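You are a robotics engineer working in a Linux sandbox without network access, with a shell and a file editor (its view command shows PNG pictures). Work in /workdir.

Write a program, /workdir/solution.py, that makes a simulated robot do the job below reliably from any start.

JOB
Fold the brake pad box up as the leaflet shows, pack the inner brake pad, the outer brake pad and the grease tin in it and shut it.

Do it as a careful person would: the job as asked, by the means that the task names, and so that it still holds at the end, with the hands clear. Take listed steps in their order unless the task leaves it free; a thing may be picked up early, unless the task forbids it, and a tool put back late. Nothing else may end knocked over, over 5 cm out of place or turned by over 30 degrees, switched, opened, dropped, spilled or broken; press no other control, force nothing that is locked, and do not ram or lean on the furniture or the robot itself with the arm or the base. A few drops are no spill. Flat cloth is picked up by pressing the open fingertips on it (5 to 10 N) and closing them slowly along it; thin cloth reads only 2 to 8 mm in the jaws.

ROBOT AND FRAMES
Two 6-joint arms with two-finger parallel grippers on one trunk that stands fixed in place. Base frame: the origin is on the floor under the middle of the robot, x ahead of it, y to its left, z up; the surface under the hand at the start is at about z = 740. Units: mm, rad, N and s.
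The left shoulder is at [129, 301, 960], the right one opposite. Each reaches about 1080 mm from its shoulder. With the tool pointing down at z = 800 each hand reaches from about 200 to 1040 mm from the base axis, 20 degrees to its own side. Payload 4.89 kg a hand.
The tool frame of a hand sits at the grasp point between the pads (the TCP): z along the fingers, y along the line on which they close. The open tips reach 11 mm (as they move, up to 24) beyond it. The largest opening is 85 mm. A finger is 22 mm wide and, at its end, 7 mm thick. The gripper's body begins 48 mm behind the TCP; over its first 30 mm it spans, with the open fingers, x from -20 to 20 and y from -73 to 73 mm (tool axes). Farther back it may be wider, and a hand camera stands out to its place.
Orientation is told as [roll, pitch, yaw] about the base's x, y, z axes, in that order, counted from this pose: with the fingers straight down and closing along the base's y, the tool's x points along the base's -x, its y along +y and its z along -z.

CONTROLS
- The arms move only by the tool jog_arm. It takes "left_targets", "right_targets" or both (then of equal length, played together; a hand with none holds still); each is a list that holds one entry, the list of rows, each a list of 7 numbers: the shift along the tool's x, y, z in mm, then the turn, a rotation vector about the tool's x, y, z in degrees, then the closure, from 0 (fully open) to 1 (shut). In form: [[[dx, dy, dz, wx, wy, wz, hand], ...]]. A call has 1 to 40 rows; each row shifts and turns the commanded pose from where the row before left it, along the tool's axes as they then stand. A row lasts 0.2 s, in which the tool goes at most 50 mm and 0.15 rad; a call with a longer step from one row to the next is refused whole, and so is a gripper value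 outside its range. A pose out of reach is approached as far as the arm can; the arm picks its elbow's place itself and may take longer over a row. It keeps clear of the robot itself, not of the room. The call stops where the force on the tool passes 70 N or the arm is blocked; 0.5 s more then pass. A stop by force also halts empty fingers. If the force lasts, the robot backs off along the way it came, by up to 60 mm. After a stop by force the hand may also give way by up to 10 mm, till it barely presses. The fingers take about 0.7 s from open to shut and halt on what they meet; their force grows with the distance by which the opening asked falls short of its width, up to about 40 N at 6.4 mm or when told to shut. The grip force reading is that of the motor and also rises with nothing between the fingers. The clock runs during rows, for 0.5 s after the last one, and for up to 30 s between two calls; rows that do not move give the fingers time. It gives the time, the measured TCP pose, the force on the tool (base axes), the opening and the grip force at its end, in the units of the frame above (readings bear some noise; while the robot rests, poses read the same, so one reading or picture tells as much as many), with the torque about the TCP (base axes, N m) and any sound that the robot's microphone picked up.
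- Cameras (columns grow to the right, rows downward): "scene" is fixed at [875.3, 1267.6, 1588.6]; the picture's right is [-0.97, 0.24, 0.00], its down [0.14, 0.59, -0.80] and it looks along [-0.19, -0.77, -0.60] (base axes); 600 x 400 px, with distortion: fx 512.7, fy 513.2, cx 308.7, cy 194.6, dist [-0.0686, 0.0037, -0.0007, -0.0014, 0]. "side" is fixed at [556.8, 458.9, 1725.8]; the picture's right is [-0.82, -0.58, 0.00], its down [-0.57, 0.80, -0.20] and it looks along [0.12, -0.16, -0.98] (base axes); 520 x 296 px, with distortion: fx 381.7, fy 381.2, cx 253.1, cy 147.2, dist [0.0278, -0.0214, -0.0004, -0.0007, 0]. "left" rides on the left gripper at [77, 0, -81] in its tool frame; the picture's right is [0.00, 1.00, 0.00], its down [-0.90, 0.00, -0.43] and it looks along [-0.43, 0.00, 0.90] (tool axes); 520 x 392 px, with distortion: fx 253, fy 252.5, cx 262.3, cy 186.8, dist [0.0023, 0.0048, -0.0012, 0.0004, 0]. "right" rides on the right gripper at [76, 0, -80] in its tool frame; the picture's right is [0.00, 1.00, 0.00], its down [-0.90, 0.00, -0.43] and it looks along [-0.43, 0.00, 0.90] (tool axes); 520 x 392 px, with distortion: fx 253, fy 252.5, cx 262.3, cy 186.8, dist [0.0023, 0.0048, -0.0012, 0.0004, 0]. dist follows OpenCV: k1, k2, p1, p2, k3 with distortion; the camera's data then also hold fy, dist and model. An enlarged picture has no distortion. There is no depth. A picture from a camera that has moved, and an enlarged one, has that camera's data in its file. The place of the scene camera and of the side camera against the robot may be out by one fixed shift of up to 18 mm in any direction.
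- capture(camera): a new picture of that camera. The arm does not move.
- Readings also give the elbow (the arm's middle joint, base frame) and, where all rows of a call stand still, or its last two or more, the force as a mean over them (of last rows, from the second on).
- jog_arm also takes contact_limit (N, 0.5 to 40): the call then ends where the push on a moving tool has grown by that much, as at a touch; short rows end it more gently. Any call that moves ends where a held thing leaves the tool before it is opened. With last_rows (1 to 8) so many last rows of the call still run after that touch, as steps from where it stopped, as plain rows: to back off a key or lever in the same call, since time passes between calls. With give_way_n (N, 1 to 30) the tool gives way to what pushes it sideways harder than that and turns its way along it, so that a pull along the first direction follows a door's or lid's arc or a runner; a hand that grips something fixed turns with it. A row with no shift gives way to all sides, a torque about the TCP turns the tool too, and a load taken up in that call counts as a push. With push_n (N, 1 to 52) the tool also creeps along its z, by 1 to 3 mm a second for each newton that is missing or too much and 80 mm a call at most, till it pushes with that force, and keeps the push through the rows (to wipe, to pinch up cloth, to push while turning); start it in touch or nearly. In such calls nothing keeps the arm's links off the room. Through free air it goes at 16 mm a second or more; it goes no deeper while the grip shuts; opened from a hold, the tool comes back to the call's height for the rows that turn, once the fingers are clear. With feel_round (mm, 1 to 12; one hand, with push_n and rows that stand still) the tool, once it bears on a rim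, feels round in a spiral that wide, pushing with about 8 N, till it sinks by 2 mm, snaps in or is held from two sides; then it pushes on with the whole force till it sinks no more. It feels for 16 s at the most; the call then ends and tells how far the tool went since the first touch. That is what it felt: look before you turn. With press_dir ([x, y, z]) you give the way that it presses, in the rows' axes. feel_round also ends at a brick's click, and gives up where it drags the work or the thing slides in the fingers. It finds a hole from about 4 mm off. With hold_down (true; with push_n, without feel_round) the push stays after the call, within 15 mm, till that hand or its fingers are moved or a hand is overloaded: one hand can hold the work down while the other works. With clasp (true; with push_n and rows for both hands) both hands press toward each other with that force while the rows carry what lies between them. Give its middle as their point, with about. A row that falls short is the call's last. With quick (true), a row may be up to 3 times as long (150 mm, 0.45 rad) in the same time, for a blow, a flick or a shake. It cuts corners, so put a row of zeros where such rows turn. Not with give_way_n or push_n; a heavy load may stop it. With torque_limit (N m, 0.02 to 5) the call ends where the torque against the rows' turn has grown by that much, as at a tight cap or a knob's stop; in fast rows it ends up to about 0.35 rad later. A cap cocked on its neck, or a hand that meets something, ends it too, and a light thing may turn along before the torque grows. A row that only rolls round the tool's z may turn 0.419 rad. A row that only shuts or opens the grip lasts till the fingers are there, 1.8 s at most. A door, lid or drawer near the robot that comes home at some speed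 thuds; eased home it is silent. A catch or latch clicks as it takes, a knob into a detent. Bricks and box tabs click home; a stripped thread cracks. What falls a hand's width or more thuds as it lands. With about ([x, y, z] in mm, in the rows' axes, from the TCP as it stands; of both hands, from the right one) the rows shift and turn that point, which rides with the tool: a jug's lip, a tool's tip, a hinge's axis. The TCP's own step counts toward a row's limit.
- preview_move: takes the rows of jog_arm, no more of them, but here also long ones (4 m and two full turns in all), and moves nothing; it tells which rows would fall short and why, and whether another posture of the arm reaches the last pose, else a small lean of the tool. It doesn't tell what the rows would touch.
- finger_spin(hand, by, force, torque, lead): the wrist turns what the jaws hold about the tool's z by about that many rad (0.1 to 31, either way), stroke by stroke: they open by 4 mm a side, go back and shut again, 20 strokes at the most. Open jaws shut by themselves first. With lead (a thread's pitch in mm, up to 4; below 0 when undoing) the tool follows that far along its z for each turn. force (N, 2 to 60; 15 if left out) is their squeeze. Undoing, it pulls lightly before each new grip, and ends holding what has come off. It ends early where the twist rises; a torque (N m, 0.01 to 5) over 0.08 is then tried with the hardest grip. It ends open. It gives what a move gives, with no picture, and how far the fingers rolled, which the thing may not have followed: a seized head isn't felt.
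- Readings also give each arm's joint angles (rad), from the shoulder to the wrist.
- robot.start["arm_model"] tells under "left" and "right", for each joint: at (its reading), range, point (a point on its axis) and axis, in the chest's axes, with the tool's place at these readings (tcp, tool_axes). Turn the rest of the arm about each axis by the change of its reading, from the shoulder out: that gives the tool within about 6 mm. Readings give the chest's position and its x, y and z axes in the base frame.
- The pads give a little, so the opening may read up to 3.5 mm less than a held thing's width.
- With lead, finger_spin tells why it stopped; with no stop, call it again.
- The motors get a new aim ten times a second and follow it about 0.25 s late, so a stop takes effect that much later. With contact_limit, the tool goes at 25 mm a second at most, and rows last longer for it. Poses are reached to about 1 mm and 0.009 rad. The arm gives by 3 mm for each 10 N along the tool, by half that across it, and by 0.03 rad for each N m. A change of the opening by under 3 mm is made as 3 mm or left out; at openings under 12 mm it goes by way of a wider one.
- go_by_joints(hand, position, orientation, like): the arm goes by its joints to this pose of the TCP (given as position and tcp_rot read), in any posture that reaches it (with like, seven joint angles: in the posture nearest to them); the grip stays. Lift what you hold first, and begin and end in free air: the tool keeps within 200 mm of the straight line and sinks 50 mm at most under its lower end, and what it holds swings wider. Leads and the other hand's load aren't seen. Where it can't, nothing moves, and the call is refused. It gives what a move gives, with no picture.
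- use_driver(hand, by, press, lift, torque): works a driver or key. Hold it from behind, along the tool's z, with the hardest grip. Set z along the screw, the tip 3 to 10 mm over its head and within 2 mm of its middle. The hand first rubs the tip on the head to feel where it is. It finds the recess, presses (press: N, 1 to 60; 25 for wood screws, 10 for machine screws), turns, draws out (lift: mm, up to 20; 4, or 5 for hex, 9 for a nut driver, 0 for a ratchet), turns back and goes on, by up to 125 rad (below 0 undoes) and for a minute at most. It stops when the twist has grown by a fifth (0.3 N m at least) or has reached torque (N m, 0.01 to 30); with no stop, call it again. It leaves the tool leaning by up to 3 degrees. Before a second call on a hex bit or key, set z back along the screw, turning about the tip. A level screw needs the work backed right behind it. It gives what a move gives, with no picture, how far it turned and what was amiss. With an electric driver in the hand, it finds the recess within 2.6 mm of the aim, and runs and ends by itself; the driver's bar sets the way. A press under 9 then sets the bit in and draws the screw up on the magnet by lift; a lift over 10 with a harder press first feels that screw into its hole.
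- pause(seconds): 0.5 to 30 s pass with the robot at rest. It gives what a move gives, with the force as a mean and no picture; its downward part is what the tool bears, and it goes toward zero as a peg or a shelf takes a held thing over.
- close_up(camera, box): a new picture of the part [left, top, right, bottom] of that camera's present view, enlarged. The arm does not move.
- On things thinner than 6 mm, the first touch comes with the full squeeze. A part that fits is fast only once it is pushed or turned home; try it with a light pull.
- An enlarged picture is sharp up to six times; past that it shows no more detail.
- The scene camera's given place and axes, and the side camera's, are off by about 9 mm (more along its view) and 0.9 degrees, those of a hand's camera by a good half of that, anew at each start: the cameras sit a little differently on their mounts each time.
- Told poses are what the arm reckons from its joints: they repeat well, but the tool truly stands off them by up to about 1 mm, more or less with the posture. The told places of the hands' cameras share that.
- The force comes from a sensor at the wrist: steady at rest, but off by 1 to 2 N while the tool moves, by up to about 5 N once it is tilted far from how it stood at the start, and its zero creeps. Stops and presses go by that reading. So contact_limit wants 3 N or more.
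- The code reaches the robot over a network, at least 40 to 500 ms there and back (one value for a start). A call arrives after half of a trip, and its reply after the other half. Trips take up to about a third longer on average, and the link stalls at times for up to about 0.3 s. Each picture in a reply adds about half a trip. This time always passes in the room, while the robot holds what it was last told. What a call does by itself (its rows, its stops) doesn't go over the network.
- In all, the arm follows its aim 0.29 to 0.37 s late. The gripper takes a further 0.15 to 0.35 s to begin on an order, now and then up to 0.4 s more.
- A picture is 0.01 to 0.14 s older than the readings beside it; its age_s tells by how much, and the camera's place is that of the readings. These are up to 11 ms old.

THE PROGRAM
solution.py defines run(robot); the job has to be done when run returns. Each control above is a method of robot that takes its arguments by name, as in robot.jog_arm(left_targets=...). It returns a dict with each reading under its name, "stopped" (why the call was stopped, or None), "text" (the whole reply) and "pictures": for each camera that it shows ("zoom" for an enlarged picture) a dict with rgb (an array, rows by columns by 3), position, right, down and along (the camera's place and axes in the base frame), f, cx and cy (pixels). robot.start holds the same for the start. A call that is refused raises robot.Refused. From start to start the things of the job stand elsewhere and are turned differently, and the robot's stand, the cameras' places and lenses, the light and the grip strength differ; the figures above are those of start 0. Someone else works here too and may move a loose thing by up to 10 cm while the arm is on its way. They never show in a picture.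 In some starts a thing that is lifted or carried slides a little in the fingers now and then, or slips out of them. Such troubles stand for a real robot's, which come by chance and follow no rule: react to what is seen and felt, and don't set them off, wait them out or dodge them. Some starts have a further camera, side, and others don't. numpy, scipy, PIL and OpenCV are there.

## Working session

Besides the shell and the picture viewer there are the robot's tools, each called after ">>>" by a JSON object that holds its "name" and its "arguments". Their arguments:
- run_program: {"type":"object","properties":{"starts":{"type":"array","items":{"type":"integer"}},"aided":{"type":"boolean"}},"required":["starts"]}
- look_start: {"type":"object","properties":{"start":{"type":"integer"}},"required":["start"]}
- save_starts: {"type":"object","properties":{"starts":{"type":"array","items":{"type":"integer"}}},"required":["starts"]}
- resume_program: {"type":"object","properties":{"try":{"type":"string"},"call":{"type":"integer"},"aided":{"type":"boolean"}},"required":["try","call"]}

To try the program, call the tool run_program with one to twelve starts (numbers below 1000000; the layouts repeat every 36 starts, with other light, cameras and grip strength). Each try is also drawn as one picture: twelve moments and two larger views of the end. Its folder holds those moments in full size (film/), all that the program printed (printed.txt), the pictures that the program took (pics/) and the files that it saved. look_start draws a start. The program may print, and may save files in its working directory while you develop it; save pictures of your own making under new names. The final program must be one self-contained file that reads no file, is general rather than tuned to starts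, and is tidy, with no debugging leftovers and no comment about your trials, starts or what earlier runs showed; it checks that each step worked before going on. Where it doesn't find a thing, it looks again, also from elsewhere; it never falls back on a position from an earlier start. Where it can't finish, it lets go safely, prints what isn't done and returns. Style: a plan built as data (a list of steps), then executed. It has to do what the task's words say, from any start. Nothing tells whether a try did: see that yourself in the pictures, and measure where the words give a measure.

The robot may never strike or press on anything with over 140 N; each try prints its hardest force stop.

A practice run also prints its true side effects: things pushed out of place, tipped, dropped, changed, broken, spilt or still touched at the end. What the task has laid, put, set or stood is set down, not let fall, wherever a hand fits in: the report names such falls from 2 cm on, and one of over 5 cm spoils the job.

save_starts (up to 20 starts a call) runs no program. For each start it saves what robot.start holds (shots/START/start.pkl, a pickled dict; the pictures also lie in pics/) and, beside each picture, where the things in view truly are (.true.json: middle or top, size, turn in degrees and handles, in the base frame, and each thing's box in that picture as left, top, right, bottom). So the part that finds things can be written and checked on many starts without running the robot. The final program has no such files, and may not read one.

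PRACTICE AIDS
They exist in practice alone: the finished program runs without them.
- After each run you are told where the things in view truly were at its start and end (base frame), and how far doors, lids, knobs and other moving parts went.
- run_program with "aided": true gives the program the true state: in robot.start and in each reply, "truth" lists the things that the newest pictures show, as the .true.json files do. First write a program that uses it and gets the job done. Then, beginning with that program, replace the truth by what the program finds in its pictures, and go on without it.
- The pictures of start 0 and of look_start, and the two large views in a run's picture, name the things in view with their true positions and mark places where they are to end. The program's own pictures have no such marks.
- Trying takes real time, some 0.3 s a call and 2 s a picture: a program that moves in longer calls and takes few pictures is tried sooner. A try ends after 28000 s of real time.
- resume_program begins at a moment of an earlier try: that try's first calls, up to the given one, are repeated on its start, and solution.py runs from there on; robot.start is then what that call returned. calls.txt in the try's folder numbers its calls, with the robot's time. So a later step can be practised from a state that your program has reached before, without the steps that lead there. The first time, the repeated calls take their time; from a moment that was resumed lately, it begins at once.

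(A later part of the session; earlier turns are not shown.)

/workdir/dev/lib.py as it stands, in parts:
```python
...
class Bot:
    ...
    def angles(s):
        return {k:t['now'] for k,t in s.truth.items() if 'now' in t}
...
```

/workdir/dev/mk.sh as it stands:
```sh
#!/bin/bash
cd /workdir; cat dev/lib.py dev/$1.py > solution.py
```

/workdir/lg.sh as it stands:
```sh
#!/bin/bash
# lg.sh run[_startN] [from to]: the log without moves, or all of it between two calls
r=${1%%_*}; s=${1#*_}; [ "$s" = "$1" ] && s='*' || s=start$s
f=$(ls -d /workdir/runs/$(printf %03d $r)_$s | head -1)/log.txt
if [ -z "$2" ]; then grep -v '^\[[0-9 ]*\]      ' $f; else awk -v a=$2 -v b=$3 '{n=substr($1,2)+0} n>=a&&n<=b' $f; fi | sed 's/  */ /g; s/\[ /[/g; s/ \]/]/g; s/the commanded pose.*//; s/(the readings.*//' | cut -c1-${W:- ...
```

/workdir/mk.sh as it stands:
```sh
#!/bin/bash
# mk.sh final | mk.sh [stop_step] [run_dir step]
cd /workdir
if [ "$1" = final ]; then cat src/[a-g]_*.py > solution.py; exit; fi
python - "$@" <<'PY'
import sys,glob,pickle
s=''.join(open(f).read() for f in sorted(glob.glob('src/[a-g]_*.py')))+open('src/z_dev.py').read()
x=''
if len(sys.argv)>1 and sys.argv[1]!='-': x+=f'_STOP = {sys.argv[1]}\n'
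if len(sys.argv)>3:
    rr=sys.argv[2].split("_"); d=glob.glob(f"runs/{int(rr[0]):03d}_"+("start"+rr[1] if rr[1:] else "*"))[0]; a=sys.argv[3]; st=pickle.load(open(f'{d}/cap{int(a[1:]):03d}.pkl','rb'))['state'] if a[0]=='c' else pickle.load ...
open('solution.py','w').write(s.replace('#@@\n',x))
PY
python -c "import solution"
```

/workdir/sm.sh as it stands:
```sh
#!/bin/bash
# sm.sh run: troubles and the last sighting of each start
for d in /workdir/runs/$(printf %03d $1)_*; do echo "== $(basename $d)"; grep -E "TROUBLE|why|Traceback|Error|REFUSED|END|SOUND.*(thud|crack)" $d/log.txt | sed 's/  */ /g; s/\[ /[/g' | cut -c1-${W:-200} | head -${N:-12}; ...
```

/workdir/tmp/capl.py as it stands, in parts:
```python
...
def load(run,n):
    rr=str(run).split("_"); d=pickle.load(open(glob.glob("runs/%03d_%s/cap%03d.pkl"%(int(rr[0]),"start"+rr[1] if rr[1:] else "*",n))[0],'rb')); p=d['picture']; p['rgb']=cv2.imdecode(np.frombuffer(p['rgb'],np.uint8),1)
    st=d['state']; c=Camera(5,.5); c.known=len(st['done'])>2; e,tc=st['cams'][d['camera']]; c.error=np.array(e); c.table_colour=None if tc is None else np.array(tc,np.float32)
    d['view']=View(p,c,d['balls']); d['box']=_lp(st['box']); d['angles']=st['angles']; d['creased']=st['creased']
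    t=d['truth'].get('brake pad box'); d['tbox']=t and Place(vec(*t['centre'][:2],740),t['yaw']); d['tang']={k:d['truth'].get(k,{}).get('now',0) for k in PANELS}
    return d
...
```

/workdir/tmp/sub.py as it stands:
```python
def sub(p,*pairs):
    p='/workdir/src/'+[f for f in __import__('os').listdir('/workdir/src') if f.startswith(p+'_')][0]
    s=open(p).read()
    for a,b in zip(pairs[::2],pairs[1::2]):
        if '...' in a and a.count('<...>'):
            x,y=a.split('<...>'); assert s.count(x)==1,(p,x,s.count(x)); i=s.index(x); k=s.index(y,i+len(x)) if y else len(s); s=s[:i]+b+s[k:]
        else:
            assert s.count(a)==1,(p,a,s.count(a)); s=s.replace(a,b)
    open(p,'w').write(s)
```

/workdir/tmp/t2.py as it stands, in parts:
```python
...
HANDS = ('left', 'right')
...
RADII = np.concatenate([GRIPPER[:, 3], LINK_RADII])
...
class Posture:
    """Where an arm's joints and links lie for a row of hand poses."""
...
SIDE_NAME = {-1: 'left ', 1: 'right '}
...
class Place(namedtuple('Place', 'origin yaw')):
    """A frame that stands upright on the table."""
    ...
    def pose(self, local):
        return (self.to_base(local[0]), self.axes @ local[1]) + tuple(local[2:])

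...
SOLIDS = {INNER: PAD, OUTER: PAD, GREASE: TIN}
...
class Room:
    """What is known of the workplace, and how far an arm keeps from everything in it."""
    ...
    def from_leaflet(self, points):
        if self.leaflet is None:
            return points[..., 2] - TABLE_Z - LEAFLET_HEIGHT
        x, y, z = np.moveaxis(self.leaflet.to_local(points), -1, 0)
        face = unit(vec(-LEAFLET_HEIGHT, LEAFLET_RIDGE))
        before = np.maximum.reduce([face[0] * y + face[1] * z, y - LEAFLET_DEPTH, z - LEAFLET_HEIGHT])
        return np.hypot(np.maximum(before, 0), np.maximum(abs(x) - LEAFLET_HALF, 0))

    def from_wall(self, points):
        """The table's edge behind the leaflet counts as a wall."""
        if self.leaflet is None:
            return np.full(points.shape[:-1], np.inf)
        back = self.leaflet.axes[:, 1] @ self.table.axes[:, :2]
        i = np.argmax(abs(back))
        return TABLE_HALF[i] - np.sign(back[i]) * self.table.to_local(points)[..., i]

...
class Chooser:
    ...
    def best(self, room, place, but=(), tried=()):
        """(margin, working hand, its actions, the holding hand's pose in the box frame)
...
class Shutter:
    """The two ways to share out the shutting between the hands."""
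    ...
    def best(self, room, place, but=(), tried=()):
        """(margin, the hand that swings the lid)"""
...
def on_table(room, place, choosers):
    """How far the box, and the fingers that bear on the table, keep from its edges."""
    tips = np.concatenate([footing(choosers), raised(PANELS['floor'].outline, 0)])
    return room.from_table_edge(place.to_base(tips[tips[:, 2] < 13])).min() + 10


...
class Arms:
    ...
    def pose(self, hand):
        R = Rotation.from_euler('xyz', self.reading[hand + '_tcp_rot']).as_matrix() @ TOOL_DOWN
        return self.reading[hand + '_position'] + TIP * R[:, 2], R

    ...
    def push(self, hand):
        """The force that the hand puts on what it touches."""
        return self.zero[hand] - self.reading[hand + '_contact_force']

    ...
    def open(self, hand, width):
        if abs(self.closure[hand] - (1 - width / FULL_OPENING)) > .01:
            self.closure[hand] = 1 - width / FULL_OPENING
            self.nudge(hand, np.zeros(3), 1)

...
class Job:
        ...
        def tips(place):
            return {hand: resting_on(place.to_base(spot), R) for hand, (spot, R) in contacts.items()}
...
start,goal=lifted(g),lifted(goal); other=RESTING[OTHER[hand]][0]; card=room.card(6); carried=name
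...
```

```bash
cd /workdir; grep -n '\] \* \|) \* (not\|\* winding\|\* int(' src/[a-g]_*.py; cat tmp/dry.out; ./sm.sh 82; cat src/z_dev.py | sed -n 1,119p
```

```text
src/a_base.py:84:    return point + R[:, :2] @ (vec(FINGER, 7) * np.clip(R[2, :2] * 10, -1, 1)), R
src/a_base.py:105:    return tips[:, None] + np.einsum('nij,kj->nki', Rs, GRIPPER[:, :3] * (1, 1, -1))
src/a_base.py:128:        self.elbow = elbow = shoulder + 425 * (np.sin(rise)[:, None] * ahead + np.cos(rise)[:, None] * Z)
src/a_base.py:130:        self.roll = roll = np.degrees(np.arctan2((Rs[:, :, 1] * bend).sum(1), -(Rs[:, :, 0] * bend).sum(1)))
src/b_box.py:49:        along += [unit(b - a)] * n
src/c_see.py:52:                size = self.picture['f'] * (radius + 4) * np.linalg.norm(local) / local[2] ** 2
src/c_see.py:64:        return np.stack([p['f'] * x + p['cx'], p.get('fy', p['f']) * y + p['cy']], -1)
src/c_see.py:126:    normal = along[:, ::-1] * (1, -1) / (np.linalg.norm(along, axis=1, keepdims=True) + 1e-9)
src/c_see.py:128:    face = np.argmax((uv[index, :2] * normal[:, None]).sum(-1), 1)
src/c_see.py:130:    lines = uv[index, face][:, None] + steps[:, None] * normal[:, None]
src/c_see.py:240:    inward = along[:, ::-1] * (-1, 1)
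src/c_see.py:304:        fits[name] = max((ink * word).mean(), (ink[::-1, ::-1] * word).mean())
src/d_folds.py:34:    edge, squeeze, start = length * cos(angle), -forces[0][1] * out - 4 * Z, Move(beside(length + clear, 12), R)
src/e_plan.py:27:        before = np.maximum.reduce([face[0] * y + face[1] * z, y - LEAFLET_DEPTH, z - LEAFLET_HEIGHT])
src/e_plan.py:106:        bends += [(chance.normal(size=3) * (130, 130, min(height / 3, 40)), chance.random(4)) for _ in range(40 * winding)]
src/e_plan.py:162:    tips = (start[0] + np.linspace(0, 1, 5)[:, None, None] * shifts).reshape(-1, 3)
src/e_plan.py:167:    return [(tip, start[1]) for tip in tips.reshape(5, -1, 3)[1:, np.argmax(gap[-1] - 1000 * ~clear)]] * int(clear.any())
src/e_plan.py:184:    eyes = (points.min(0) + points.max(0)) / 2 - far[:, None] * (Rs @ SIGHT)
src/e_plan.py:379:    spots = [(0, 0)] * (not packed) + [(0, 47), (0, -43)]
src/e_plan.py:382:                 for x, y in [(60, 45)] + [(112, 92)] * (room.angles[SIDE_NAME[s] + 'side'] < 5)]
src/e_plan.py:383:        spots += [(0, 200)] * (room.angles['lid'] < 5)
src/e_plan.py:414:                    if free_ground(room, name, balls + np.linspace(0, 1, 16)[:, None, None] * shift).min() > least - slack)
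src/e_plan.py:456:        place = Place(grasp[0] * (1, 1, 0) + TABLE_Z * Z, bearing(grasp[1][:, 0]) + turn)
src/f_arms.py:56:            parts = {hand: (path + path[-1:] * count)[i:min(i + 40, count)] for hand, path in paths.items()}
src/f_arms.py:90:        self.play({hand: steps_to(self.aim[hand], [(*wanted, 10)]) + [wanted] * 2})
0 o>l117 ^29/6 g>l225 ^29/6 boxl:175/0 boxlr:0/-18 at [623. 210.] 110 m11 ^30/6 ^30/6 ^30/4 | 964s 310c 47p cpu 141
1 o>l54 ^29/2 boxl:208/0 boxl:120/0 at [553. 215.] 128 m25 ^30/6 ^30/2 ^30/2 | 922s 292c 45p cpu 70
2 o>l279 ^29/7 g>l270 ^29/7 boxl:193/0 boxl:122/0 at [651. 124.] 106 m13 padl:105/0 ^30/8 ^30/4 ^30/4 | 1010s 316c 49p cpu 60
3 boxl:34/0 at [696.  14.] 339 m21 padl:95/0 ^70/26 padl:81/0 ^84/12 ^30/2 | 962s 283c 46p cpu 79
4 boxl:161/0 at [534.  21.] 353 m25 ^30/10 ^30/6 ^30/4 | 888s 272c 42p cpu 14
5 boxl:120/0 at [ 571. -111.] 95 m22 boxl:72/0 padr:121/0 ^30/7 ^30/8 tinr:30/0 ^30/2 | 967s 295c 47p cpu 30
6 boxl:192/0 at [497. -95.] 279 m24 padr:47/0 ^30/10 ^30/10 ^30/2 | 950s 280c 44p cpu 18
7 o>l166 ^29/4 boxl:204/0 at [606. 165.] 132 m25 padl:105/0 ^30/8 ^30/10 ^30/2 | 938s 294c 46p cpu 26
8 g>l153 ^29/4 boxl:136/0 boxlr:0/54 at [523. 245.] 183 m18 ^30/6 ^30/9 ^77/12 | 935s 299c 45p cpu 46
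9 o>r106 ^29/6 g>r108 ^29/3 boxl:107/0 boxlr:0/36 at [662. -59.] 117 m25 padr:87/0 ^30/8 ^30/2 ^30/14 | 1045s 321c 49p cpu 35
10 boxl:120/0 boxlr:0/18 at [625. -55.] 107 m25 ^30/4 ^30/8 ^30/4 | 957s 289c 43p cpu 15
11 o>l268 ^29/6 g>l240 ^29/6 boxl:208/0 boxl:129/0 at [586. 215.] 100 m11 ^30/11 ^30/10 ^30/4 | 975s 305c 47p cpu 38
12 o>l47 ^29/6 boxl:196/0 boxl:144/0 at [462. -86.] 266 m22 padr:75/0 ^30/12 ^30/4 ^30/8 | 1032s 305c 47p cpu 25
13 i>r135 ^29/6 o>r211 ^29/5 g>r223 ^29/12 boxl:208/0 boxl:129/0 at [ 575. -211.] 54 m25 ^30/11 ^30/3 ^30/5 | 999s 322c 49p cpu 25
14 o>r171 ^29/4 boxl:198/0 g>l67 ^29/2 boxl:48/0 at [655.  77.] 114 m25 padl:90/0 ^30/10 ^30/4 ^30/4 | 993s 314c 49p cpu 22
15 g>l75 ^29/2 boxl:54/0 boxlr:0/36 at [632. 291.] 175 m18 ^30/6 padl:45/0 ^30/9 ^30/13 | 950s 300c 47p cpu 37
16 o>l384 ^29/9 g>l318 ^29/8 padl:54/0 i>l34 ^29/6 boxl:208/0 boxl:120/0 at [537. 150.] 304 m24 ^30/11 ^30/12 ^30/5 | 1048s 330c 51p cpu 43
17 boxl:190/0 g>l64 ^29/2 boxl:99/0 at [587. 163.] 144 m25 padl:47/0 ^30/7 ^30/2 ^30/4 | 954s 301c 47p cpu 25
18 boxl:204/0 at [569. 189.] 142 m21 ^30/6 ^30/12 ^30/2 | 883s 272c 42p cpu 16
19 boxl:187/0 at [581. 165.] 150 m20 padl:60/0 ^30/6 ^30/4 ^30/2 | 908s 281c 44p cpu 16
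20 o>l215 ^29/5 g>l221 ^29/6 boxl:208/0 boxl:120/0 at [439.  99.] 282 m21 ^30/13 ^30/6 ^30/3 | 969s 305c 47p cpu 32
21 o>l354 ^29/8 g>l218 ^29/6 boxl:197/0 boxl:187/0 at [576. 151.] 340 m25 padl:45/0 ^30/12 ^30/12 ^30/6 | 1037s 317c 49p cpu 31
22 o>r229 ^29/6 boxl:175/0 at [ 602. -109.] 107 m25 ^30/10 ^30/10 ^30/6 | 948s 286c 44p cpu 18
23 boxlr:0/36 at [ 618. -121.] 121 m25 padr:225/0 ^30/5 ^30/5 ^30/2 | 951s 287c 44p cpu 20
24 o>l170 ^29/4 boxl:206/0 boxlr:0/18 at [602. 174.] 123 m25 padl:76/0 ^30/11 ^30/6 ^30/2 | 965s 307c 47p cpu 30
25 o>l197 ^29/5 g>l197 ^29/5 boxl:200/0 boxl:193/0 at [588. 150.] 332 m25 padl:30/0 ^30/10 ^30/9 ^30/4 | 981s 314c 49p cpu 26
26 g>l91 ^29/3 o>l256 ^29/7 boxl:154/0 at [661. 178.] 99 m10 boxlr:0/36 padl:75/0 ^30/12 ^30/5 ^30/8 | 994s 318c 49p cpu 37
27 g>r95 ^29/3 boxl:122/0 boxlr:0/36 at [659. -62.] 116 m25 padr:54/0 ^30/6 padr:45/0 ^30/4 ^30/8 | 1016s 316c 49p cpu 24
28 boxl:168/0 at [616. -71.] 106 m25 ^30/4 ^30/8 ^30/4 | 920s 274c 42p cpu 16
29 boxl:87/0 at [605. 174.] 124 m25 padl:142/0 ^30/6 ^30/9 ^30/2 | 906s 279c 44p cpu 20
30 i>l309 ^29/8 g>l183 ^29/5 boxl:209/0 boxl:76/0 at [599. 197.] 119 m18 ^30/8 ^30/6 ^30/4 | 964s 308c 47p cpu 39
31 boxl:129/0 boxlr:0/18 at [ 611. -118.] 109 m25 boxl:24/0 ^30/7 ^30/8 ^30/4 | 960s 293c 44p cpu 19
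32 o>l462 ^29/11 g>l450 ^29/11 padl:15/0 i>l47 ^29/12 boxl:202/0 boxl:192/0 boxl:54/0 at [623. 184.] 113 m14 ^30/6 ^30/20 ^30/8 | 1052s 338c 52p cpu 47
33 boxl:107/0 at [607. 189.] 125 m19 padl:120/0 ^30/9 ^30/6 ^30/2 | 897s 279c 44p cpu 24
34 g>l151 ^29/4 boxl:192/0 boxl:87/0 at [579. 136.] 162 m25 ^30/6 ^30/11 ^30/10 | 955s 295c 45p cpu 21
35 o>l91 ^29/3 g>l291 ^29/8 boxl:140/0 at [554. 186.] 308 m24 padl:60/0 ^30/12 ^30/12 ^30/4 | 955s 303c 48p cpu 27
== 082_start0
[413 1174] Traceback (most recent call last):
TypeError: can't multiply sequence by non-int of type 'numpy.bool'
[413 1174] END cpu 56
[413 1174] see share 0.96 moved 18.0 box [565.5 99.4] 102.0 err [-0.1 2.6] -0.0 | fw=89/89 wt=90/89 iw=90/90 bw=27/26 lid=20/19 flap=52/50 ls=91/91 lfe=87/90 lbe=87/89 lw=96/94 rs=94/92? rfe=87/90? rbe=87/89? rw=96/94
== 082_start26
[404 1049] Traceback (most recent call last):
TypeError: can't multiply sequence by non-int of type 'numpy.bool'
[404 1049] END cpu 40
[404 1049] see share 1.00 moved 3.0 box [656.5 160.4] 95.7 err [ 0.2 -1.6] -0.3 | fw=89/89? wt=90/90 iw=90/89 bw=28/30 lid=20/23 flap=53/51 ls=94/91 lfe=89/90? lbe=92/88 lw=98/96 rs=94/92 rfe=90/90? rbe=91/87 rw=96/93
== 082_start27
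[511 1387] END cpu 37
[510 1383] see share 0.93 moved 3.6 box [663.1 -65.1] 112.3 err [2.1 0.1] 0.3 | fw=90/89? wt=90/91 iw=90/88? bw=87/87 lid=91/94 flap=85/86 ls=93/91 lfe=88/90? lbe=87/89 lw=95/94 rs=96/92 rfe=94/90 rbe=91/89 rw=95/92
== 082_start3
[365 970] TROUBLE the left hand came down at the wrong height ['<lambda>', 'pack', 'draw_near', 'slide', 'press_on']
[479 1261] END cpu 41
[478 1256] see share 0.96 moved 1.8 box [701.1 0.8] 338.0 err [-1.7 -0.9] -1.0 | fw=90/89? wt=90/88 iw=90/91? bw=84/87 lid=93/93 flap=85/86 ls=96/91 lfe=93/90 lbe=92/89 lw=98/94 rs=95/90 rfe=88/90? rbe=92/89 rw=94/92
== 082_start31
[521 1393] END cpu 40
[520 1389] see share 0.94 moved 1.7 box [ 611.3 -112. ] 107.6 err [0.2 0.7] 0.6 | fw=90/89? wt=90/91 iw=90/88? bw=88/87 lid=89/95 flap=84/84 ls=94/91 lfe=90/90? lbe=91/89 lw=95/94 rs=96/91 rfe=87/90 rbe=87/89 rw=96/95
== 082_start33
[481 1341] END cpu 57
[480 1336] see share 0.99 moved 1.0 box [645.1 194.1] 171.7 err [ 0. -1.1] 0.7 | fw=90/89? wt=90/89 iw=90/90 bw=86/87 lid=92/94 flap=85/86 ls=93/91 lfe=87/90? lbe=87/89 lw=96/94 rs=92/92 rfe=87/90? rbe=87/89 rw=98/95
== 082_start35
[336 877] TROUBLE the box isn't seen where it should be ['carry_out', '<lambda>', 'crease', 'look_at_box', 'see_box']
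[414 1070] TROUBLE stopped in row 11 (left hand): the held thing left the tool; the comma ['<lambda>', 'pack', 'travel', 'follow', 'play']
[414 1070] why ['stopped in row 11 (left hand): the held thing left the tool; the commanded pose is now the measured one'] gap [381.]
[429 1108] TROUBLE stopped in row 2 (left hand): the held thing left the tool; the comman ['<lambda>', 'pack', 'travel', 'follow', 'play']
[429 1108] why ['stopped in row 2 (left hand): the held thing left the tool; the commanded pose is now the measured one'] gap [381.]
[430 1108] TROUBLE stopped in row 1 (left hand): the held thing left the tool; the comman ['recover', 'let_go', 'back_off', 'go', 'play']
[430 1108] why ['stopped in row 1 (left hand): the held thing left the tool; the commanded pose is now the measured one'] gap [381.]
[498 1264] TROUBLE the box isn't seen where it should be ['carry_out', 'carry_out', 'shut', 'look_at_box', 'see_box']
[521 1338] END cpu 48
[520 1334] see share 0.99 moved 1.4 box [540.3 199.4] 306.9 err [ 0.9 -1.5] -0.1 | fw=90/89 wt=90/88 iw=90/91 bw=88/87? lid=90/95 flap=85/84 ls=95/91 lfe=92/90 lbe=91/89? lw=99/95 rs=93/91 rfe=87/90 rbe=87/89? rw=108/94
== 082_start8
[483 1280] END cpu 69
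[482 1274] see share 0.95 moved 2.4 box [543.1 232.3] 182.1 err [ 1.9 -1.4] 0.1 | fw=90/89? wt=90/89 iw=90/90 bw=84/87 lid=94/95 flap=85/85 ls=93/90 lfe=87/90? lbe=87/89 lw=97/94 rs=95/91 rfe=87/90? rbe=87/89 rw=94/94


# ================================================================ DEV HOOK
import pickle as _pk, time as _time, traceback as _tb, base64 as _b64
np.set_printoptions(suppress=True, precision=1, linewidth=200)
_RESUME = None
_STOP = None
#@@
_N = {'left lid wing': 'left wing', 'right lid wing': 'right wing', 'lid flap': 'flap'}
class _Rob:
    def __init__(s, robot):
        s.r = robot; s.start = robot.start; s.Refused = robot.Refused; s.n = 0; s.t = robot.start['t']; s.truth = {}; s.f = open('log.txt', 'w'); s.caps = 0
        s.note(robot.start)
    def log(s, *a): print(f'[{s.n} {s.t:.0f}]', *a, file=s.f, flush=True)
    def note(s, r):
        s.t = r.get('t', s.t); s.fresh = set()
        for t in r.get('truth') or []:
            k = t['name'].replace('brake pad box ', ''); k = _N.get(k, k); s.truth[k] = t; s.fresh.add(k)
        for l in r.get('text', '').split('\n'):
            if 'sound' in l.lower() or 'heard' in l.lower(): s.log('SOUND', l)
    def __getattr__(s, name):
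        def call(**kw):
            try: r = getattr(s.r, name)(**kw)
            except s.Refused as e: s.n += 1; s.log('REFUSED', e); raise
            s.n += 1; s.note(r); return r
        return call
def _pl(p): return None if p is None else (p.origin.tolist(), float(p.yaw))
def _lp(p): return None if p is None else Place(np.array(p[0]), p[1])
def _state(j):
    r = j.room
    return dict(box=_pl(r.box), table=_pl(r.table), leaflet=_pl(r.leaflet), angles={k: float(v) for k, v in r.angles.items()}, things={k: _pl(v) for k, v in r.things.items()},
                cams={k: (c.error.tolist(), None if c.table_colour is None else c.table_colour.tolist()) for k, c in j.cameras.items()}, creased=list(j.creased), named=list(j.named), packed=list(j.packed), done=list(j.done),
                aim={h: (j.arms.aim[h][0].tolist(), j.arms.aim[h][1].tolist()) for h in HANDS}, closure={h: float(v) for h, v in j.arms.closure.items()}, zero={h: v.tolist() for h, v in j.arms.zero.items()}, n=j.robot.n)
def _load(j, d):
    r = j.room; r.box, r.table, r.leaflet = _lp(d['box']), _lp(d['table']), _lp(d['leaflet']); r.angles = d['angles']; r.things = {k: _lp(v) for k, v in d['things'].items()}
    j.cameras = {}
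    for k, (e, c) in d['cams'].items():
        j.cameras[k] = Camera(5, .5) if k in HANDS else Camera(12, .9); j.cameras[k].error = np.array(e); j.cameras[k].table_colour = None if c is None else np.array(c, np.float32)
    for h in HANDS: j.cameras[h].known = len(d['done']) > 2
    j.creased, j.named, j.packed, j.done = d['creased'], set(d['named']), d['packed'], d['done']
    j.arms.aim = {h: (np.array(a), np.array(b)) for h, (a, b) in d['aim'].items()}; j.arms.closure = d['closure']; j.arms.zero = {h: np.array(v) for h, v in d['zero'].items()}; j.robot.n = d['n']
def _truebox(R):
    t = R.truth.get('brake pad box')
    if not t: return None
    return Place(vec(*t['centre'][:2], 740), t['yaw'])
def _cmp(j):
    R, r = j.robot, j.room; t = _truebox(R); s = f'box {r.box.origin[:2]} {r.box.yaw:.1f}'
    if t: s += f' err {t.to_local(r.box.origin)[:2]} {wrap(r.box.yaw - t.yaw):.1f}'
    return s + ' | ' + ' '.join(f"{''.join(w[0] for w in k.split()) if ' ' in k else k}={r.angles[k]:.0f}" + (f"/{R.truth[k]['now']:.0f}" + '?' * (k not in R.fresh) if k in R.truth else '') for k in PANELS
                                if k in j.creased or abs(R.truth.get(k, {}).get('now', 0)) > 3)
def _wrap(cls, name, after=None, before=None):
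    old = getattr(cls, name)
    def new(self, *a, **k):
        if before: before(self, *a, **k)
        out = old(self, *a, **k)
        if after: after(self, out, *a, **k)
        return out
    setattr(cls, name, new)
def _cap(j, view, camera):
    R = j.robot; R.caps += 1; p = dict(view.picture); p['rgb'] = cv2.imencode('.png', p['rgb'])[1].tobytes()
    _pk.dump(dict(picture=p, camera=camera, state=_state(j), balls=[j.arms.posture(h).balls[0] for h in HANDS], truth={k: R.truth[k] for k in R.truth}, fresh=R.fresh, poses={h: j.arms.pose(h) for h in HANDS}), open(f'cap{R.n:03d}.pkl', 'wb'))
_wrap(Job, 'capture', _cap)
_wrap(Job, 'see_box', lambda j, out, *a, **k: j.robot.log(f'see share {_LAST[0].share:.2f} moved {out:.1f}', _cmp(j)))
def _thing(j, out, name):
    p, t = j.room.things[name], j.robot.truth.get(name)
    j.robot.log('thing', name, p.origin, round(p.yaw, 1), *(['err', p.origin[:2] - t['centre'][:2], round((p.yaw - t['yaw'] + 90) % 180 - 90, 1)] if t else []))
_wrap(Job, 'look_at_thing', _thing)
_wrap(Job, 'slide', None, lambda j, c, places, f: j.robot.log('slide', list(c), f, places[0].origin[:2], round(places[0].yaw), '->', places[-1].origin[:2], round(places[-1].yaw)))
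_JOB = [None]; _LAST = [None]
def _play(a, out, paths, limit=None):
    j = _JOB[0]; b = j.room.box
    for h in paths:
        tip = a.pose(h)[0]
        if b is not None and tip[2] < 830: j.robot.log('    ', h, len(paths[h]), 'tip', b.to_local(tip), 'aim', b.to_local(a.aim[h][0]), 'push', a.push(h) @ b.axes, 'other', a.push(OTHER[h]) @ b.axes, f'w {a.opening(h):.0f}')
_wrap(Arms, 'play', _play)
def _logged(name, show):
    old = globals()[name]
    def new(*a, **k):
        t0 = _time.process_time(); out = old(*a, **k); show(out, _time.process_time() - t0, *a); return out
    globals()[name] = new
def _sb(out, dt, *a): _LAST[0] = out; (out.share < .8 or dt > 4) and _JOB[0].robot.log(f'  sight_box share {out.share:.2f} cpu {dt:.1f}')
_logged('sight_box', _sb)
_logged('sight_thing', lambda out, dt, v, s, p: _JOB[0].robot.log(f'  sight_thing {out[0].origin} {out[0].yaw:.1f} score {out[1]:.2f} from {p.origin} {p.yaw:.1f}'))
_logged('read_label', lambda out, dt, *a: _JOB[0].robot.log('  label', out))
_logged('work_place', lambda out, dt, *a: _JOB[0].robot.log('  work_place', out, f'cpu {dt:.1f}'))
_init = Trouble.__init__
def _tr(self, *a):
    _init(self, *a); j = _JOB[0]
    if not j or 'changed by as much' in a[0] and 'probe' in [f.name for f in _tb.extract_stack()]: return
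    j.robot.log('TROUBLE', a[0][:70], [f.name for f in _tb.extract_stack()[-7:-1] if f.name != 'new'])
    if 'fell short' in a[0] or 'stopped in' in a[0]:
        P = {h: j.arms.posture(h) for h in HANDS}
        j.robot.log('   why', [l[:200] for l in j.arms.reading['text'].split('\n') if ':' not in l[:28] and 'joints allow' not in l][:3], 'gap', between(P['left'].balls, P['right'].balls).round())
        for h in HANDS: j.robot.log('   ', h, 'at', j.arms.pose(h)[0], 'local', j.room.box and j.room.box.to_local(j.arms.pose(h)[0]), 'z', j.arms.pose(h)[1][:, 2].round(2).tolist(), 'roll', P[h].roll.round(), 'slack', P[h].slack.round(), 'push', j.arms.push(h))
Trouble.__init__ = _tr
_jobinit = Job.__init__
def _ji(self, robot):
    _jobinit(self, robot); _JOB[0] = self
    if _RESUME: _load(self, _RESUME)
Job.__init__ = _ji
_carry = carry_out
class _Stop(Exception): pass
def carry_out(job, step):
    if step.name in job.done:
        job.done.remove(step.name); job.done.sort(key=[s.name for s in PLAN].index); return None
    i = [s.name for s in PLAN].index(step.name); R = job.robot
    if _STOP is not None and i > _STOP: raise _Stop
    _pk.dump(_state(job), open(f'state{i:02d}.pkl', 'wb')); R.log('=====', i, step.name)
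    out = _carry(job, step)
    if i == 0 and job.room.table: R.log('table', job.room.table, 'leaflet', job.room.leaflet, job.room.things, _cmp(job))
    if i == 2: R.log('cams', {h: job.cameras[h].error for h in HANDS}, _cmp(job))
    return out
_run = run
def run(robot):
    R = _Rob(robot)
    try: _run(R)
    except _Stop: pass
    except Exception: R.log(_tb.format_exc()); print(_tb.format_exc()[-900:])
    R.log('END cpu', round(_time.process_time()))
```

```bash
cd /workdir; W=190 ./lg.sh 82_35 408 445; echo; W=190 ./lg.sh 82_3 355 378
```

```text
[408 1057] left 4 tip [113.9 429.7 44.] aim [113.1 430.4 44.] push [0.3 1.2 -0.3] other [0.4 0.5 0.2] w 0
[409 1059] left 1 tip [114. 429.7 44.] aim [113.1 430.4 44.] push [0.2 1.3 -0.7] other [0.2 0.5 0.] w 62
[410 1061] left 3 tip [113.4 430. 43.9] aim [113.1 430.4 44.] push [-0. 1.3 -0.7] other [0. 0.5 0.2] w 62
[411 1063] left 6 tip [113.6 430. -0.9] aim [113.1 430.4 -1.] push [0.1 -0.3 0.] other [0.4 0.5 0.2] w 62
[412 1065] left 1 tip [113.7 430.2 -1.] aim [113.1 430.4 -1.] push [0.5 -0.6 0.2] other [0.4 0.5 0.1] w 45
[413 1067] left 4 tip [113.3 430.2 28.5] aim [113.1 430.4 29.] push [0.6 -0.6 4.1] other [0.4 0.5 -0.1] w 45
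[414 1070] TROUBLE stopped in row 11 (left hand): the held thing left the tool; the comma ['<lambda>', 'pack', 'travel', 'follow', 'play']
[414 1070] why ['stopped in row 11 (left hand): the held thing left the tool; 
[414 1070] left at [623.7 59.6 770.9] local [161.9 -20.1 30.9] z [-0.0, 0.0, -1.0] roll [122.] slack [252.] push [-0.6 -0.6 0.3]
[414 1070] right at [379.8 -369.5 1079.8] local [357.4 -473.3 339.8] z [0.0, -0.0, -1.0] roll [-16.] slack [24.] push [0.6 0. 0.4]
[415 1072] left 6 tip [161.4 -19.9 84.8] aim [161.9 -20.1 85.] push [0.4 -0.3 0.9] other [0.2 0.4 0.3] w 0
[418 1082] see share 0.96 moved 2.4 box [540.3 200.] 306.9 err [0.4 -1.2] -0.1 | fw=90/89 wt=90/88 iw=90/91 bw=34/33 lid=20/24 flap=54/50 ls=95/92? lfe=92/90? lbe=91/90? lw=99/95 rs=93/92 rf
[421 1090] sight_thing [681.7 80.6 740.] 42.0 score 0.86 from [683.7 80.6 740.] 40.0
[422 1090] label ('inner brake pad', np.float32(0.57119143))
[422 1090] thing inner brake pad [681.7 80.6 740.] 42.0 err [-4.3 -0.4] -1.0
[423 1096] left 20 tip [179.8 41.3 43.5] aim [180.4 41.4 44.] push [-0.1 -0.5 0.5] other [0.3 0. 0.7] w 0
[424 1098] left 1 tip [180. 41.3 43.8] aim [180.4 41.4 44.] push [0. -0.3 0.3] other [0.3 0.1 0.9] w 62
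[425 1099] left 3 tip [180.6 41.5 43.8] aim [180.4 41.4 44.] push [0.1 -0.2 0.2] other [0.5 -0. 0.8] w 62
[426 1102] left 6 tip [180.5 41.5 -1.1] aim [180.4 41.4 -1.] push [-0.2 -0.1 -0.3] other [0.3 0.1 0.5] w 62
[427 1104] left 1 tip [180.5 41.7 -0.6] aim [180.4 41.4 -1.] push [0.2 -0.7 0.] other [0.3 0.1 0.8] w 45
[428 1106] left 4 tip [180.4 41.6 28.2] aim [180.4 41.4 29.] push [0.2 -0.1 3.5] other [0.3 -0.1 0.9] w 45
[429 1108] TROUBLE stopped in row 2 (left hand): the held thing left the tool; the comman ['<lambda>', 'pack', 'travel', 'follow', 'play']
[429 1108] why ['stopped in row 2 (left hand): the held thing left the tool; 
[429 1108] left at [620.6 60.1 770.9] local [160.1 -19.8 30.9] z [-0.01, -0.0, -1.0] roll [122.] slack [249.] push [-0.4 -0.4 0.4]
[429 1108] right at [376.5 -368.7 1077.9] local [356.3 -472.5 337.9] z [0.0, 0.0, -1.0] roll [-15.] slack [21.] push [0.3 0.2 0.5]
[430 1108] TROUBLE stopped in row 1 (left hand): the held thing left the tool; the comman ['recover', 'let_go', 'back_off', 'go', 'play']
[430 1108] why ['stopped in row 1 (left hand): the held thing left the tool; 
[430 1108] left at [620.6 60.1 771.1] local [160.1 -19.8 31.1] z [-0.01, -0.0, -1.0] roll [122.] slack [249.] push [-0.2 -0.4 0.3]
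[430 1108] right at [376.6 -368.6 1077.9] local [356.3 -472.4 337.9] z [0.0, 0.0, -1.0] roll [-15.] slack [21.] push [0.4 0.2 0.8]
[433 1117] see share 0.97 moved 0.4 box [540.1 199.8] 307.0 err [0.5 -1.5] -0.0 | fw=90/89 wt=90/88 iw=90/91 bw=34/33 lid=20/24 flap=54/50 ls=95/92? lfe=92/90? lbe=91/90? lw=99/95 rs=93/92 r
[436 1125] sight_thing [623.6 64.1 740.] 37.0 score 0.88 from [623.6 63.1 740.] 40.0
[437 1125] label ('inner brake pad', np.float32(0.5700661))
[437 1125] thing inner brake pad [623.6 64.1 740.] 37.0 err [-0.4 1.1] 0.0
[438 1128] left 6 tip [158.3 -14.5 44.4] aim [158.6 -14.9 44.] push [-0.2 -0.5 -0.2] other [0.4 0.2 0.2] w 0
[439 1130] left 1 tip [158.3 -14.6 44.3] aim [158.6 -14.9 44.] push [-0.3 -0.5 0.1] other [0.4 0.3 0.3] w 62
[440 1132] left 3 tip [158.2 -14.5 43.3] aim [158.6 -14.9 44.] push [-0.2 -0.2 0.1] other [0.5 0.2 0.2] w 62
[441 1134] left 6 tip [159. -14.5 -1.6] aim [158.6 -14.9 -1.] push [0.4 0.3 0.2] other [0.3 0.1 0.4] w 62
[442 1137] left 1 tip [158.8 -14.4 -1.5] aim [158.6 -14.9 -1.] push [1. 0.1 -0.2] other [0.6 0.2 0.5] w 45
[443 1138] left 4 tip [158.9 -14.7 28.3] aim [158.6 -14.9 29.] push [0.7 -0.3 2.7] other [0.4 0.2 0.3] w 45
[444 1140] left 2 tip [159.8 -19.6 29.8] aim [160. -20. 30.] push [0.8 -0.2 3.3] other [0.5 0.1 0.3] w 45

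[357 952] sight_thing [1053.9 322.6 740.] 81.0 score 0.87 from [1055.9 322.6 740.] 80.0
[358 952] label ('inner brake pad', np.float32(0.5580112))
[358 952] thing inner brake pad [1053.9 322.6 740.] 81.0 err [-1.1 1.6] -1.0
[358 952] slide ['left'] 9 [1053.9 322.6] 81 -> [963.9 337.6] 81
[359 960] left 26 tip [217.7 425.5 78.3] aim [218. 425.3 79.5] push [-0.4 0.4 0.3] other [-0.2 1.5 -0.1] w 0
[360 961] left 3 tip [217.9 425. 79.6] aim [218. 425.3 79.5] push [-0.4 -0.4 0.] other [-0.3 1.7 0.1] w 0
[361 964] left 7 tip [217.9 424.9 29.3] aim [218. 425.3 29.5] push [-0.6 0.3 0.4] other [-0.2 1.4 -0.3] w 0
[362 966] left 4 tip [218. 425.1 21.9] aim [218. 425.3 21.5] push [-0.5 0.4 0.3] other [-0.5 1.7 -0.2] w 0
[363 968] left 2 tip [218.1 424.9 13.2] aim [218. 425.3 13.6] push [-0.3 0.2 0.6] other [-0.5 1.4 -0.3] w 0
[364 969] left 3 tip [218.3 424.9 5.] aim [218. 425.3 5.4] push [-0.2 0.3 -0.4] other [-0.4 1.8 -0.2] w 0
[365 970] left 2 tip [218.3 424.9 5.1] aim [218. 425.3 -1.9] push [2.2 1.6 -10.2] other [-0.5 1.8 -0.4] w 0
[365 970] TROUBLE the left hand came down at the wrong height ['<lambda>', 'pack', 'draw_near', 'slide', 'press_on']
[366 973] left 9 tip [218.3 425. 84.7] aim [218.3 424.9 85.] push [-0.1 0.5 0.8] other [-0.3 1.7 -0.2] w 0
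[369 981] see share 0.98 moved 2.4 box [701.8 2.5] 338.4 err [-2.2 -0.3] -0.6 | fw=90/89 wt=90/88 iw=90/91 bw=30/30? lid=20/22 flap=53/50 ls=96/92? lfe=93/90 lbe=92/87? lw=98/94 rs=95/91 rfe
[372 991] sight_thing [1026.9 274.6 740.] 79.0 score 0.87 from [1026.9 274.6 740.] 80.0
[373 991] label ('inner brake pad', np.float32(0.58727586))
[373 991] thing inner brake pad [1026.9 274.6 740.] 79.0 err [-0.1 2.6] -2.0
[373 991] slide ['left'] 9 [1026.9 274.6] 79 -> [951.9 274.6] 79
[374 998] left 22 tip [211.5 377.2 77.4] aim [211.4 376.7 77.8] push [-0.1 0.5 0.5] other [-0.4 1.2 -0.2] w 0
[375 999] left 3 tip [210.6 377.1 78.] aim [211.4 376.7 77.8] push [-0.1 0.7 0.6] other [-0.2 1.1 -0.2] w 0
[376 1002] left 7 tip [211. 376.9 28.2] aim [211.4 376.7 27.8] push [-0.1 -0. 0.] other [-0.5 1.1 -0.4] w 0
[377 1003] left 4 tip [211.3 377.2 21.5] aim [211.4 376.7 19.8] push [-0.4 -0.8 -2.4] other [-0.2 1.2 -0.2] w 0
[378 1005] left 2 tip [211.3 377.1 21.4] aim [211.4 376.7 14.2] push [2.1 0.2 -11.3] other [-0.3 1.1 -0.1] w 0
```

```bash
cd /workdir/tmp; python - <<'EOF'
from sub import sub
sub('e','''    spots = [(0, 0)] * (not packed) + [(0, 47), (0, -43)]
    if turning:
        spots = [(s * x, e * y) for s in (-1, 1) for e in (-1, 1)
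                 for x, y in [(60, 45)] + [(112, 92)] * (room.angles[SIDE_NAME[s] + 'side'] < 5)]
        spots += [(0, 200)] * (room.angles['lid'] < 5)
''','''    spots = [(0, 47), (0, -43)] if packed else [(0, 0), (0, 47), (0, -43)]
    if turning:
        corners = list(itertools.product((-1, 1), repeat=2))
        spots = [(60 * s, 45 * e) for s, e in corners]
        spots += [(112 * s, 92 * e) for s, e in corners if room.angles[SIDE_NAME[s] + 'side'] < 5]
        spots += [(0, 200)] if room.angles['lid'] < 5 else []
''',
'''    return [(tip, start[1]) for tip in tips.reshape(5, -1, 3)[1:, np.argmax(gap[-1] - 1000 * ~clear)]] * int(clear.any())
''','''    if not clear.any():
        return None
    return [(tip, start[1]) for tip in tips.reshape(5, -1, 3)[1:, np.argmax(np.where(clear, gap[-1], -np.inf))]]
''')
sub('g','''        for hand in sorted(HANDS, key=lambda hand: np.linalg.norm(arms.push(hand))):
''','''        for hand in 2 * sorted(HANDS, key=lambda hand: np.linalg.norm(arms.push(hand))):
''')
EOF
cd /workdir; cat > tmp/q.py <<'EOF'
import pickle,glob
np.set_printoptions(suppress=True,precision=0,linewidth=220)
for r in ('082_start0','082_start26'):
    d=pickle.load(open(f'runs/{r}/state13.pkl','rb')); room=Room()
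    lp=lambda p: Place(np.array(p[0]),p[1])
    room.box,room.table,room.leaflet=lp(d['box']),lp(d['table']),lp(d['leaflet']); room.angles=d['angles']; room.things={k:lp(v) for k,v in d['things'].items()}
    S=Shutter(); print(r,room.box.origin,room.box.yaw,S.best(room,room.box),S.best(room,room.box,SOLIDS),on_table(room,room.box,[S]))
    for hand in HANDS:
        for nm,P in (('swing',S.swing),('tuck',S.tuck)):
            arm=Posture(hand,*room.box.pose(P)); print('  ',hand,nm,'slack',arm.slack.min().round(),'leaflet',(room.from_leaflet(arm.balls)-RADII-10).min().round(),'wall',(room.from_wall(arm.balls)-RADII-10).min().round())
EOF
cat src/[a-g]_*.py tmp/q.py > tmp/t2.py; python tmp/t2.py; grep -h 'work_place\|slide \[' runs/082_start0/log.txt runs/082_start26/log.txt runs/082_start33/log.txt runs/082_start8/log.txt runs/082_start27/log.txt| cut -c1-150; ./mk.sh - 82_0 13
```

```text
082_start0 [629. 236. 740.] 107.6912247388794 (np.float64(9.692512846402195), 'right') (np.float64(9.692512846402195), 'right') 188.48465285814623
   left swing slack 97.0 leaflet 196.0 wall 360.0
   left tuck slack 34.0 leaflet 87.0 wall 241.0
   right swing slack 244.0 leaflet 196.0 wall 257.0
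   right tuck slack -319.0 leaflet 54.0 wall 121.0
082_start26 [657. 160. 740.] 95.70167867008983 (np.float64(0.5072952402719153), 'right') (np.float64(0.5072952402719153), 'right') 154.0069370486418
   left swing slack 118.0 leaflet 234.0 wall 405.0
   left tuck slack 18.0 leaflet 91.0 wall 232.0
   right swing slack 303.0 leaflet 234.0 wall 314.0
   right tuck slack -219.0 leaflet 69.0 wall 129.0
[4 0]   work_place Place(origin=array([605.3, 216.3, 740. ]), yaw=np.float64(170.19905605838557)) cpu 7.6
[20 50]   work_place Place(origin=array([605.3, 216.3, 740. ]), yaw=np.float64(170.19905605838557)) cpu 7.5
[34 89]   work_place Place(origin=array([605.3, 216.3, 740. ]), yaw=np.float64(170.19905605838557)) cpu 6.5
[34 89] slide ['left'] 15 [585.3 356.3] 125 -> [609.3 188.3] 125
[48 131]   work_place Place(origin=array([610.1, 240.6, 740. ]), yaw=np.float64(107.062182300924)) cpu 3.9
[48 131] slide ['left', 'right'] 15 [610.1 240.6] 122 -> [610.1 240.6] 104
[68 185]   work_place Place(origin=array([612.8, 243. , 740. ]), yaw=np.float64(108.57955271980089)) cpu 2.9
[144 406]   work_place Place(origin=array([614.3, 225. , 740. ]), yaw=np.float64(107.52720215433048)) cpu 1.9
[144 406] slide ['left'] 15 [614.3 245. ] 108 -> [614.3 221. ] 108
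[156 438]   work_place Place(origin=array([614.7, 230.8, 740. ]), yaw=np.float64(107.30315570782962)) cpu 1.3
[399 1138]   work_place Place(origin=array([549.2,  76.3, 740. ]), yaw=np.float64(107.6912247388794)) cpu 0.5
[399 1138] slide ['left'] 15 [629.2 236.3] 108 -> [545.2  68.3] 108
[413 1174]   work_place Place(origin=array([565.5,  99.4, 740. ]), yaw=np.float64(116.98158620254559)) cpu 0.4
[4 0]   work_place Place(origin=array([658.1, 180.6, 740. ]), yaw=np.float64(99.45145753010873)) cpu 3.8
[11 21]   work_place Place(origin=array([658.1, 180.6, 740. ]), yaw=np.float64(99.45145753010873)) cpu 3.7
[27 63]   work_place Place(origin=array([658.1, 180.6, 740. ]), yaw=np.float64(99.45145753010873)) cpu 3.3
[43 109]   work_place Place(origin=array([658.1, 180.6, 740. ]), yaw=np.float64(99.45145753010873)) cpu 3.3
[43 109] slide ['left'] 15 [738.1 280.6] 99 -> [642.1 160.6] 99
[59 141]   work_place Place(origin=array([640. , 151.8, 740. ]), yaw=np.float64(95.98293448823212)) cpu 2.6
[59 141] slide ['left'] 15 [680.  191.8] 96 -> [632.  143.8] 96
[71 166]   work_place Place(origin=array([632.7, 158.5, 740. ]), yaw=np.float64(95.29572057859669)) cpu 2.0
[71 166] slide ['left'] 15 [652.7 158.5] 95 -> [628.7 158.5] 95
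[83 189]   work_place Place(origin=array([640. , 157.9, 740. ]), yaw=np.float64(95.37738535273851)) cpu 0.3
[404 1049]   work_place Place(origin=array([656.5, 160.4, 740. ]), yaw=np.float64(125.70167867008983)) cpu 0.5
[4 0]   work_place Place(origin=array([627.7, 166.4, 740. ]), yaw=np.float64(169.54699285918002)) cpu 8.4
[4 0] slide ['left'] 15 [687.7 226.4] 125 -> [615.7 154.4] 125
[20 53]   work_place Place(origin=array([633.4, 154.4, 740. ]), yaw=np.float64(168.89803921319213)) cpu 7.0
[35 101]   work_place Place(origin=array([633.4, 154.4, 740. ]), yaw=np.float64(168.89803921319213)) cpu 6.7
[35 101] slide ['left', 'right'] 15 [633.4 154.4] 124 -> [633.4 154.4] 178
[61 170]   work_place Place(origin=array([620.1, 190.1, 740. ]), yaw=np.float64(171.54526812848158)) cpu 0.8
[386 1082] slide ['left'] 9 [1073.7  365.4] 99 -> [953.7 365.4] 99
[4 0]   work_place Place(origin=array([504.8, 246.6, 740. ]), yaw=np.float64(182.70848050342556)) cpu 10.3
[20 53]   work_place Place(origin=array([504.8, 246.6, 740. ]), yaw=np.float64(182.70848050342556)) cpu 9.7
[20 53] slide ['left'] 15 [604.8 326.6] 138 -> [484.8 230.6] 138
[35 96]   work_place Place(origin=array([508.2, 206. , 740. ]), yaw=np.float64(184.75072346434456)) cpu 8.0
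[35 96] slide ['left'] 15 [528.2 266. ] 140 -> [504.2 194. ] 140
[49 139]   work_place Place(origin=array([518.6, 220.7, 740. ]), yaw=np.float64(184.83930311169902)) cpu 7.0
[49 139] slide ['left', 'right'] 15 [518.6 220.7] 140 -> [518.6 220.7] 194
[77 204]   work_place Place(origin=array([522.7, 232.8, 740. ]), yaw=np.float64(183.15747578599647)) cpu 0.2
[4 0]   work_place Place(origin=array([659.2, -60.9, 740. ]), yaw=np.float64(116.52401923979654)) cpu 2.9
[19 42]   work_place Place(origin=array([659.2, -60.9, 740. ]), yaw=np.float64(116.52401923979654)) cpu 2.7
[19 42] slide ['left'] 15 [759.2 -40.9] 87 -> [639.2 -64.9] 87
[34 86]   work_place Place(origin=array([642.7, -68. , 740. ]), yaw=np.float64(116.26806151786876)) cpu 1.8
[34 86] slide ['left'] 15 [682.7 -68. ] 86 -> [634.7 -68. ] 86
[46 123]   work_place Place(origin=array([650.4, -59.5, 740. ]), yaw=np.float64(115.81696429106553)) cpu 0.6
[46 123] slide ['left', 'right'] 15 [650.4 -59.5] 86 -> [650.4 -59.5] 122
[72 182]   work_place Place(origin=array([644. , -66.3, 740. ]), yaw=np.float64(112.73967945632066)) cpu 0.3
[72 182] slide ['left'] 15 [664.  -66.3] 113 -> [640.  -66.3] 113
[84 216]   work_place Place(origin=array([645.7, -59. , 740. ]), yaw=np.float64(112.85806135474462)) cpu 0.2
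[409 1127] slide ['right'] 9 [ 982.2 -277.9] 165 -> [ 937.2 -247.9] 165
[441 1198] slide ['right'] 9 [ 766.2 -276.9] 4 -> [ 766.2 -231.9] 4
runs/082_start0 call 399
```

>>> {"name": "resume_program", "arguments": {"try": "082_start0", "call": 399, "aided": true}}

```text
start 0: the program ran to its end; ended at 1453 s after 122 calls; force stops 0; side effects: none; picture: runs/083_start0/film.png
truly, at the start (base frame, mm): brake pad box middle [580.0, 357.0, 741.0], turned 125.0 degrees; inner brake pad middle [867.0, 470.0, 749.0], turned -142.0 degrees; brake pad box inside top [579.0, 356.0, 743.0], turned 125.0 degrees; outer brake pad middle [796.0, 250.0, 749.0], turned 107.0 degrees; grease tin middle [669.0, 193.0, 749.0], turned 86.0 degrees; brake pad box right side middle [515.0, 449.0, 741.0], turned to 0.0 degrees (shut 90.0, open 0.0); brake pad box right front ear middle [595.0, 505.0, 741.0], turned to -0.0 degrees (shut 90.0, open 0.0); brake pad box right back ear middle [438.0, 395.0, 741.0], turned to 0.0 degrees (shut 90.0, open 0.0); brake pad box front wall middle [659.0, 412.0, 741.0], turned to -0.0 degrees (shut 90.0, open 0.0); brake pad box wall top middle [679.0, 426.0, 741.0], turned to -0.0 degrees (shut 90.0, open 0.0); brake pad box inner wall middle [699.0, 440.0, 741.0], turned to 0.0 degrees (shut 90.0, open 0.0); brake pad box left lid wing middle [485.0, 164.0, 741.0], turned to 0.0 degrees (shut 90.0, open 0.0); brake pad box back wall middle [502.0, 302.0, 741.0], turned to -0.0 degrees (shut 90.0, open 0.0); brake pad box left back ear middle [567.0, 210.0, 741.0], turned to 0.0 degrees (shut 90.0, open 0.0); brake pad box right lid wing middle [366.0, 333.0, 741.0], turned to 0.0 degrees (shut 90.0, open 0.0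); brake pad box lid middle [428.0, 250.0, 741.0], turned to 0.0 degrees (shut 90.0, open 0.0)
truly, at the end (base frame, mm): brake pad box middle [572.0, 99.0, 741.0], turned 103.0 degrees; inner brake pad middle [583.0, 50.0, 752.0], turned -167.0 degrees; brake pad box inside top [570.0, 98.0, 743.0], turned 103.0 degrees; outer brake pad middle [559.0, 144.0, 752.0], turned -167.0 degrees; grease tin middle [571.0, 98.0, 752.0], turned 98.0 degrees
truly, parts that move: brake pad box right side turns from 90 (shut) to 0 (open) degrees: 0 at the start, 0 to 161 on the way, 91.5 at the end; brake pad box right front ear turns from 90 (shut) to 0 (open) degrees: -0 at the start, -78.9 to 155.4 on the way, 89.6 at the end; brake pad box right back ear turns from 90 (shut) to 0 (open) degrees: 0 at the start, -78.9 to 157.1 on the way, 89.4 at the end; brake pad box front wall turns from 90 (shut) to 0 (open) degrees: -0 at the start, -0.1 to 90.6 on the way, 89.3 at the end; brake pad box wall top turns from 90 (shut) to 0 (open) degrees: -0 at the start, -0 to 99 on the way, 89.2 at the end; brake pad box inner wall turns from 90 (shut) to 0 (open) degrees: 0 at the start, 0 to 99.5 on the way, 89.8 at the end; brake pad box left lid wing turns from 90 (shut) to 0 (open) degrees: 0 at the start, 0 to 172 on the way, 94.3 at the end; brake pad box back wall turns from 90 (shut) to 0 (open) degrees: -0 at the start, -0.3 to 90.6 on the way, 87.2 at the end
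The box is folded, packed and shut.
```

```bash
cd /workdir; grep -h 'work_place\|slide \[\|TROUBLE\|=====' runs/083_start0/log.txt | cut -c1-170
```

```text
[399 1138] ===== 13 make sure of room for shutting
[399 1138]   work_place Place(origin=array([549.2,  76.3, 740. ]), yaw=107.6912247388794) cpu 0.4
[399 1138] slide ['left'] 15 [629.2 236.3] 108 -> [545.2  68.3] 108
[415 1176]   work_place Place(origin=array([566.7, 100.7, 740. ]), yaw=np.float64(116.89844734298339)) cpu 0.4
[415 1176] slide ['left', 'right'] 15 [566.7 100.7] 102 -> [566.7 100.7] 120
[437 1225]   work_place Place(origin=array([569.6, 100.9, 740. ]), yaw=np.float64(103.54444002327878)) cpu 0.3
[437 1225] ===== 14 pack the inner brake pad
[457 1274] ===== 15 pack the outer brake pad
[478 1325] ===== 16 pack the grease tin
[498 1376] ===== 17 shut the lid and tuck in its flap
```

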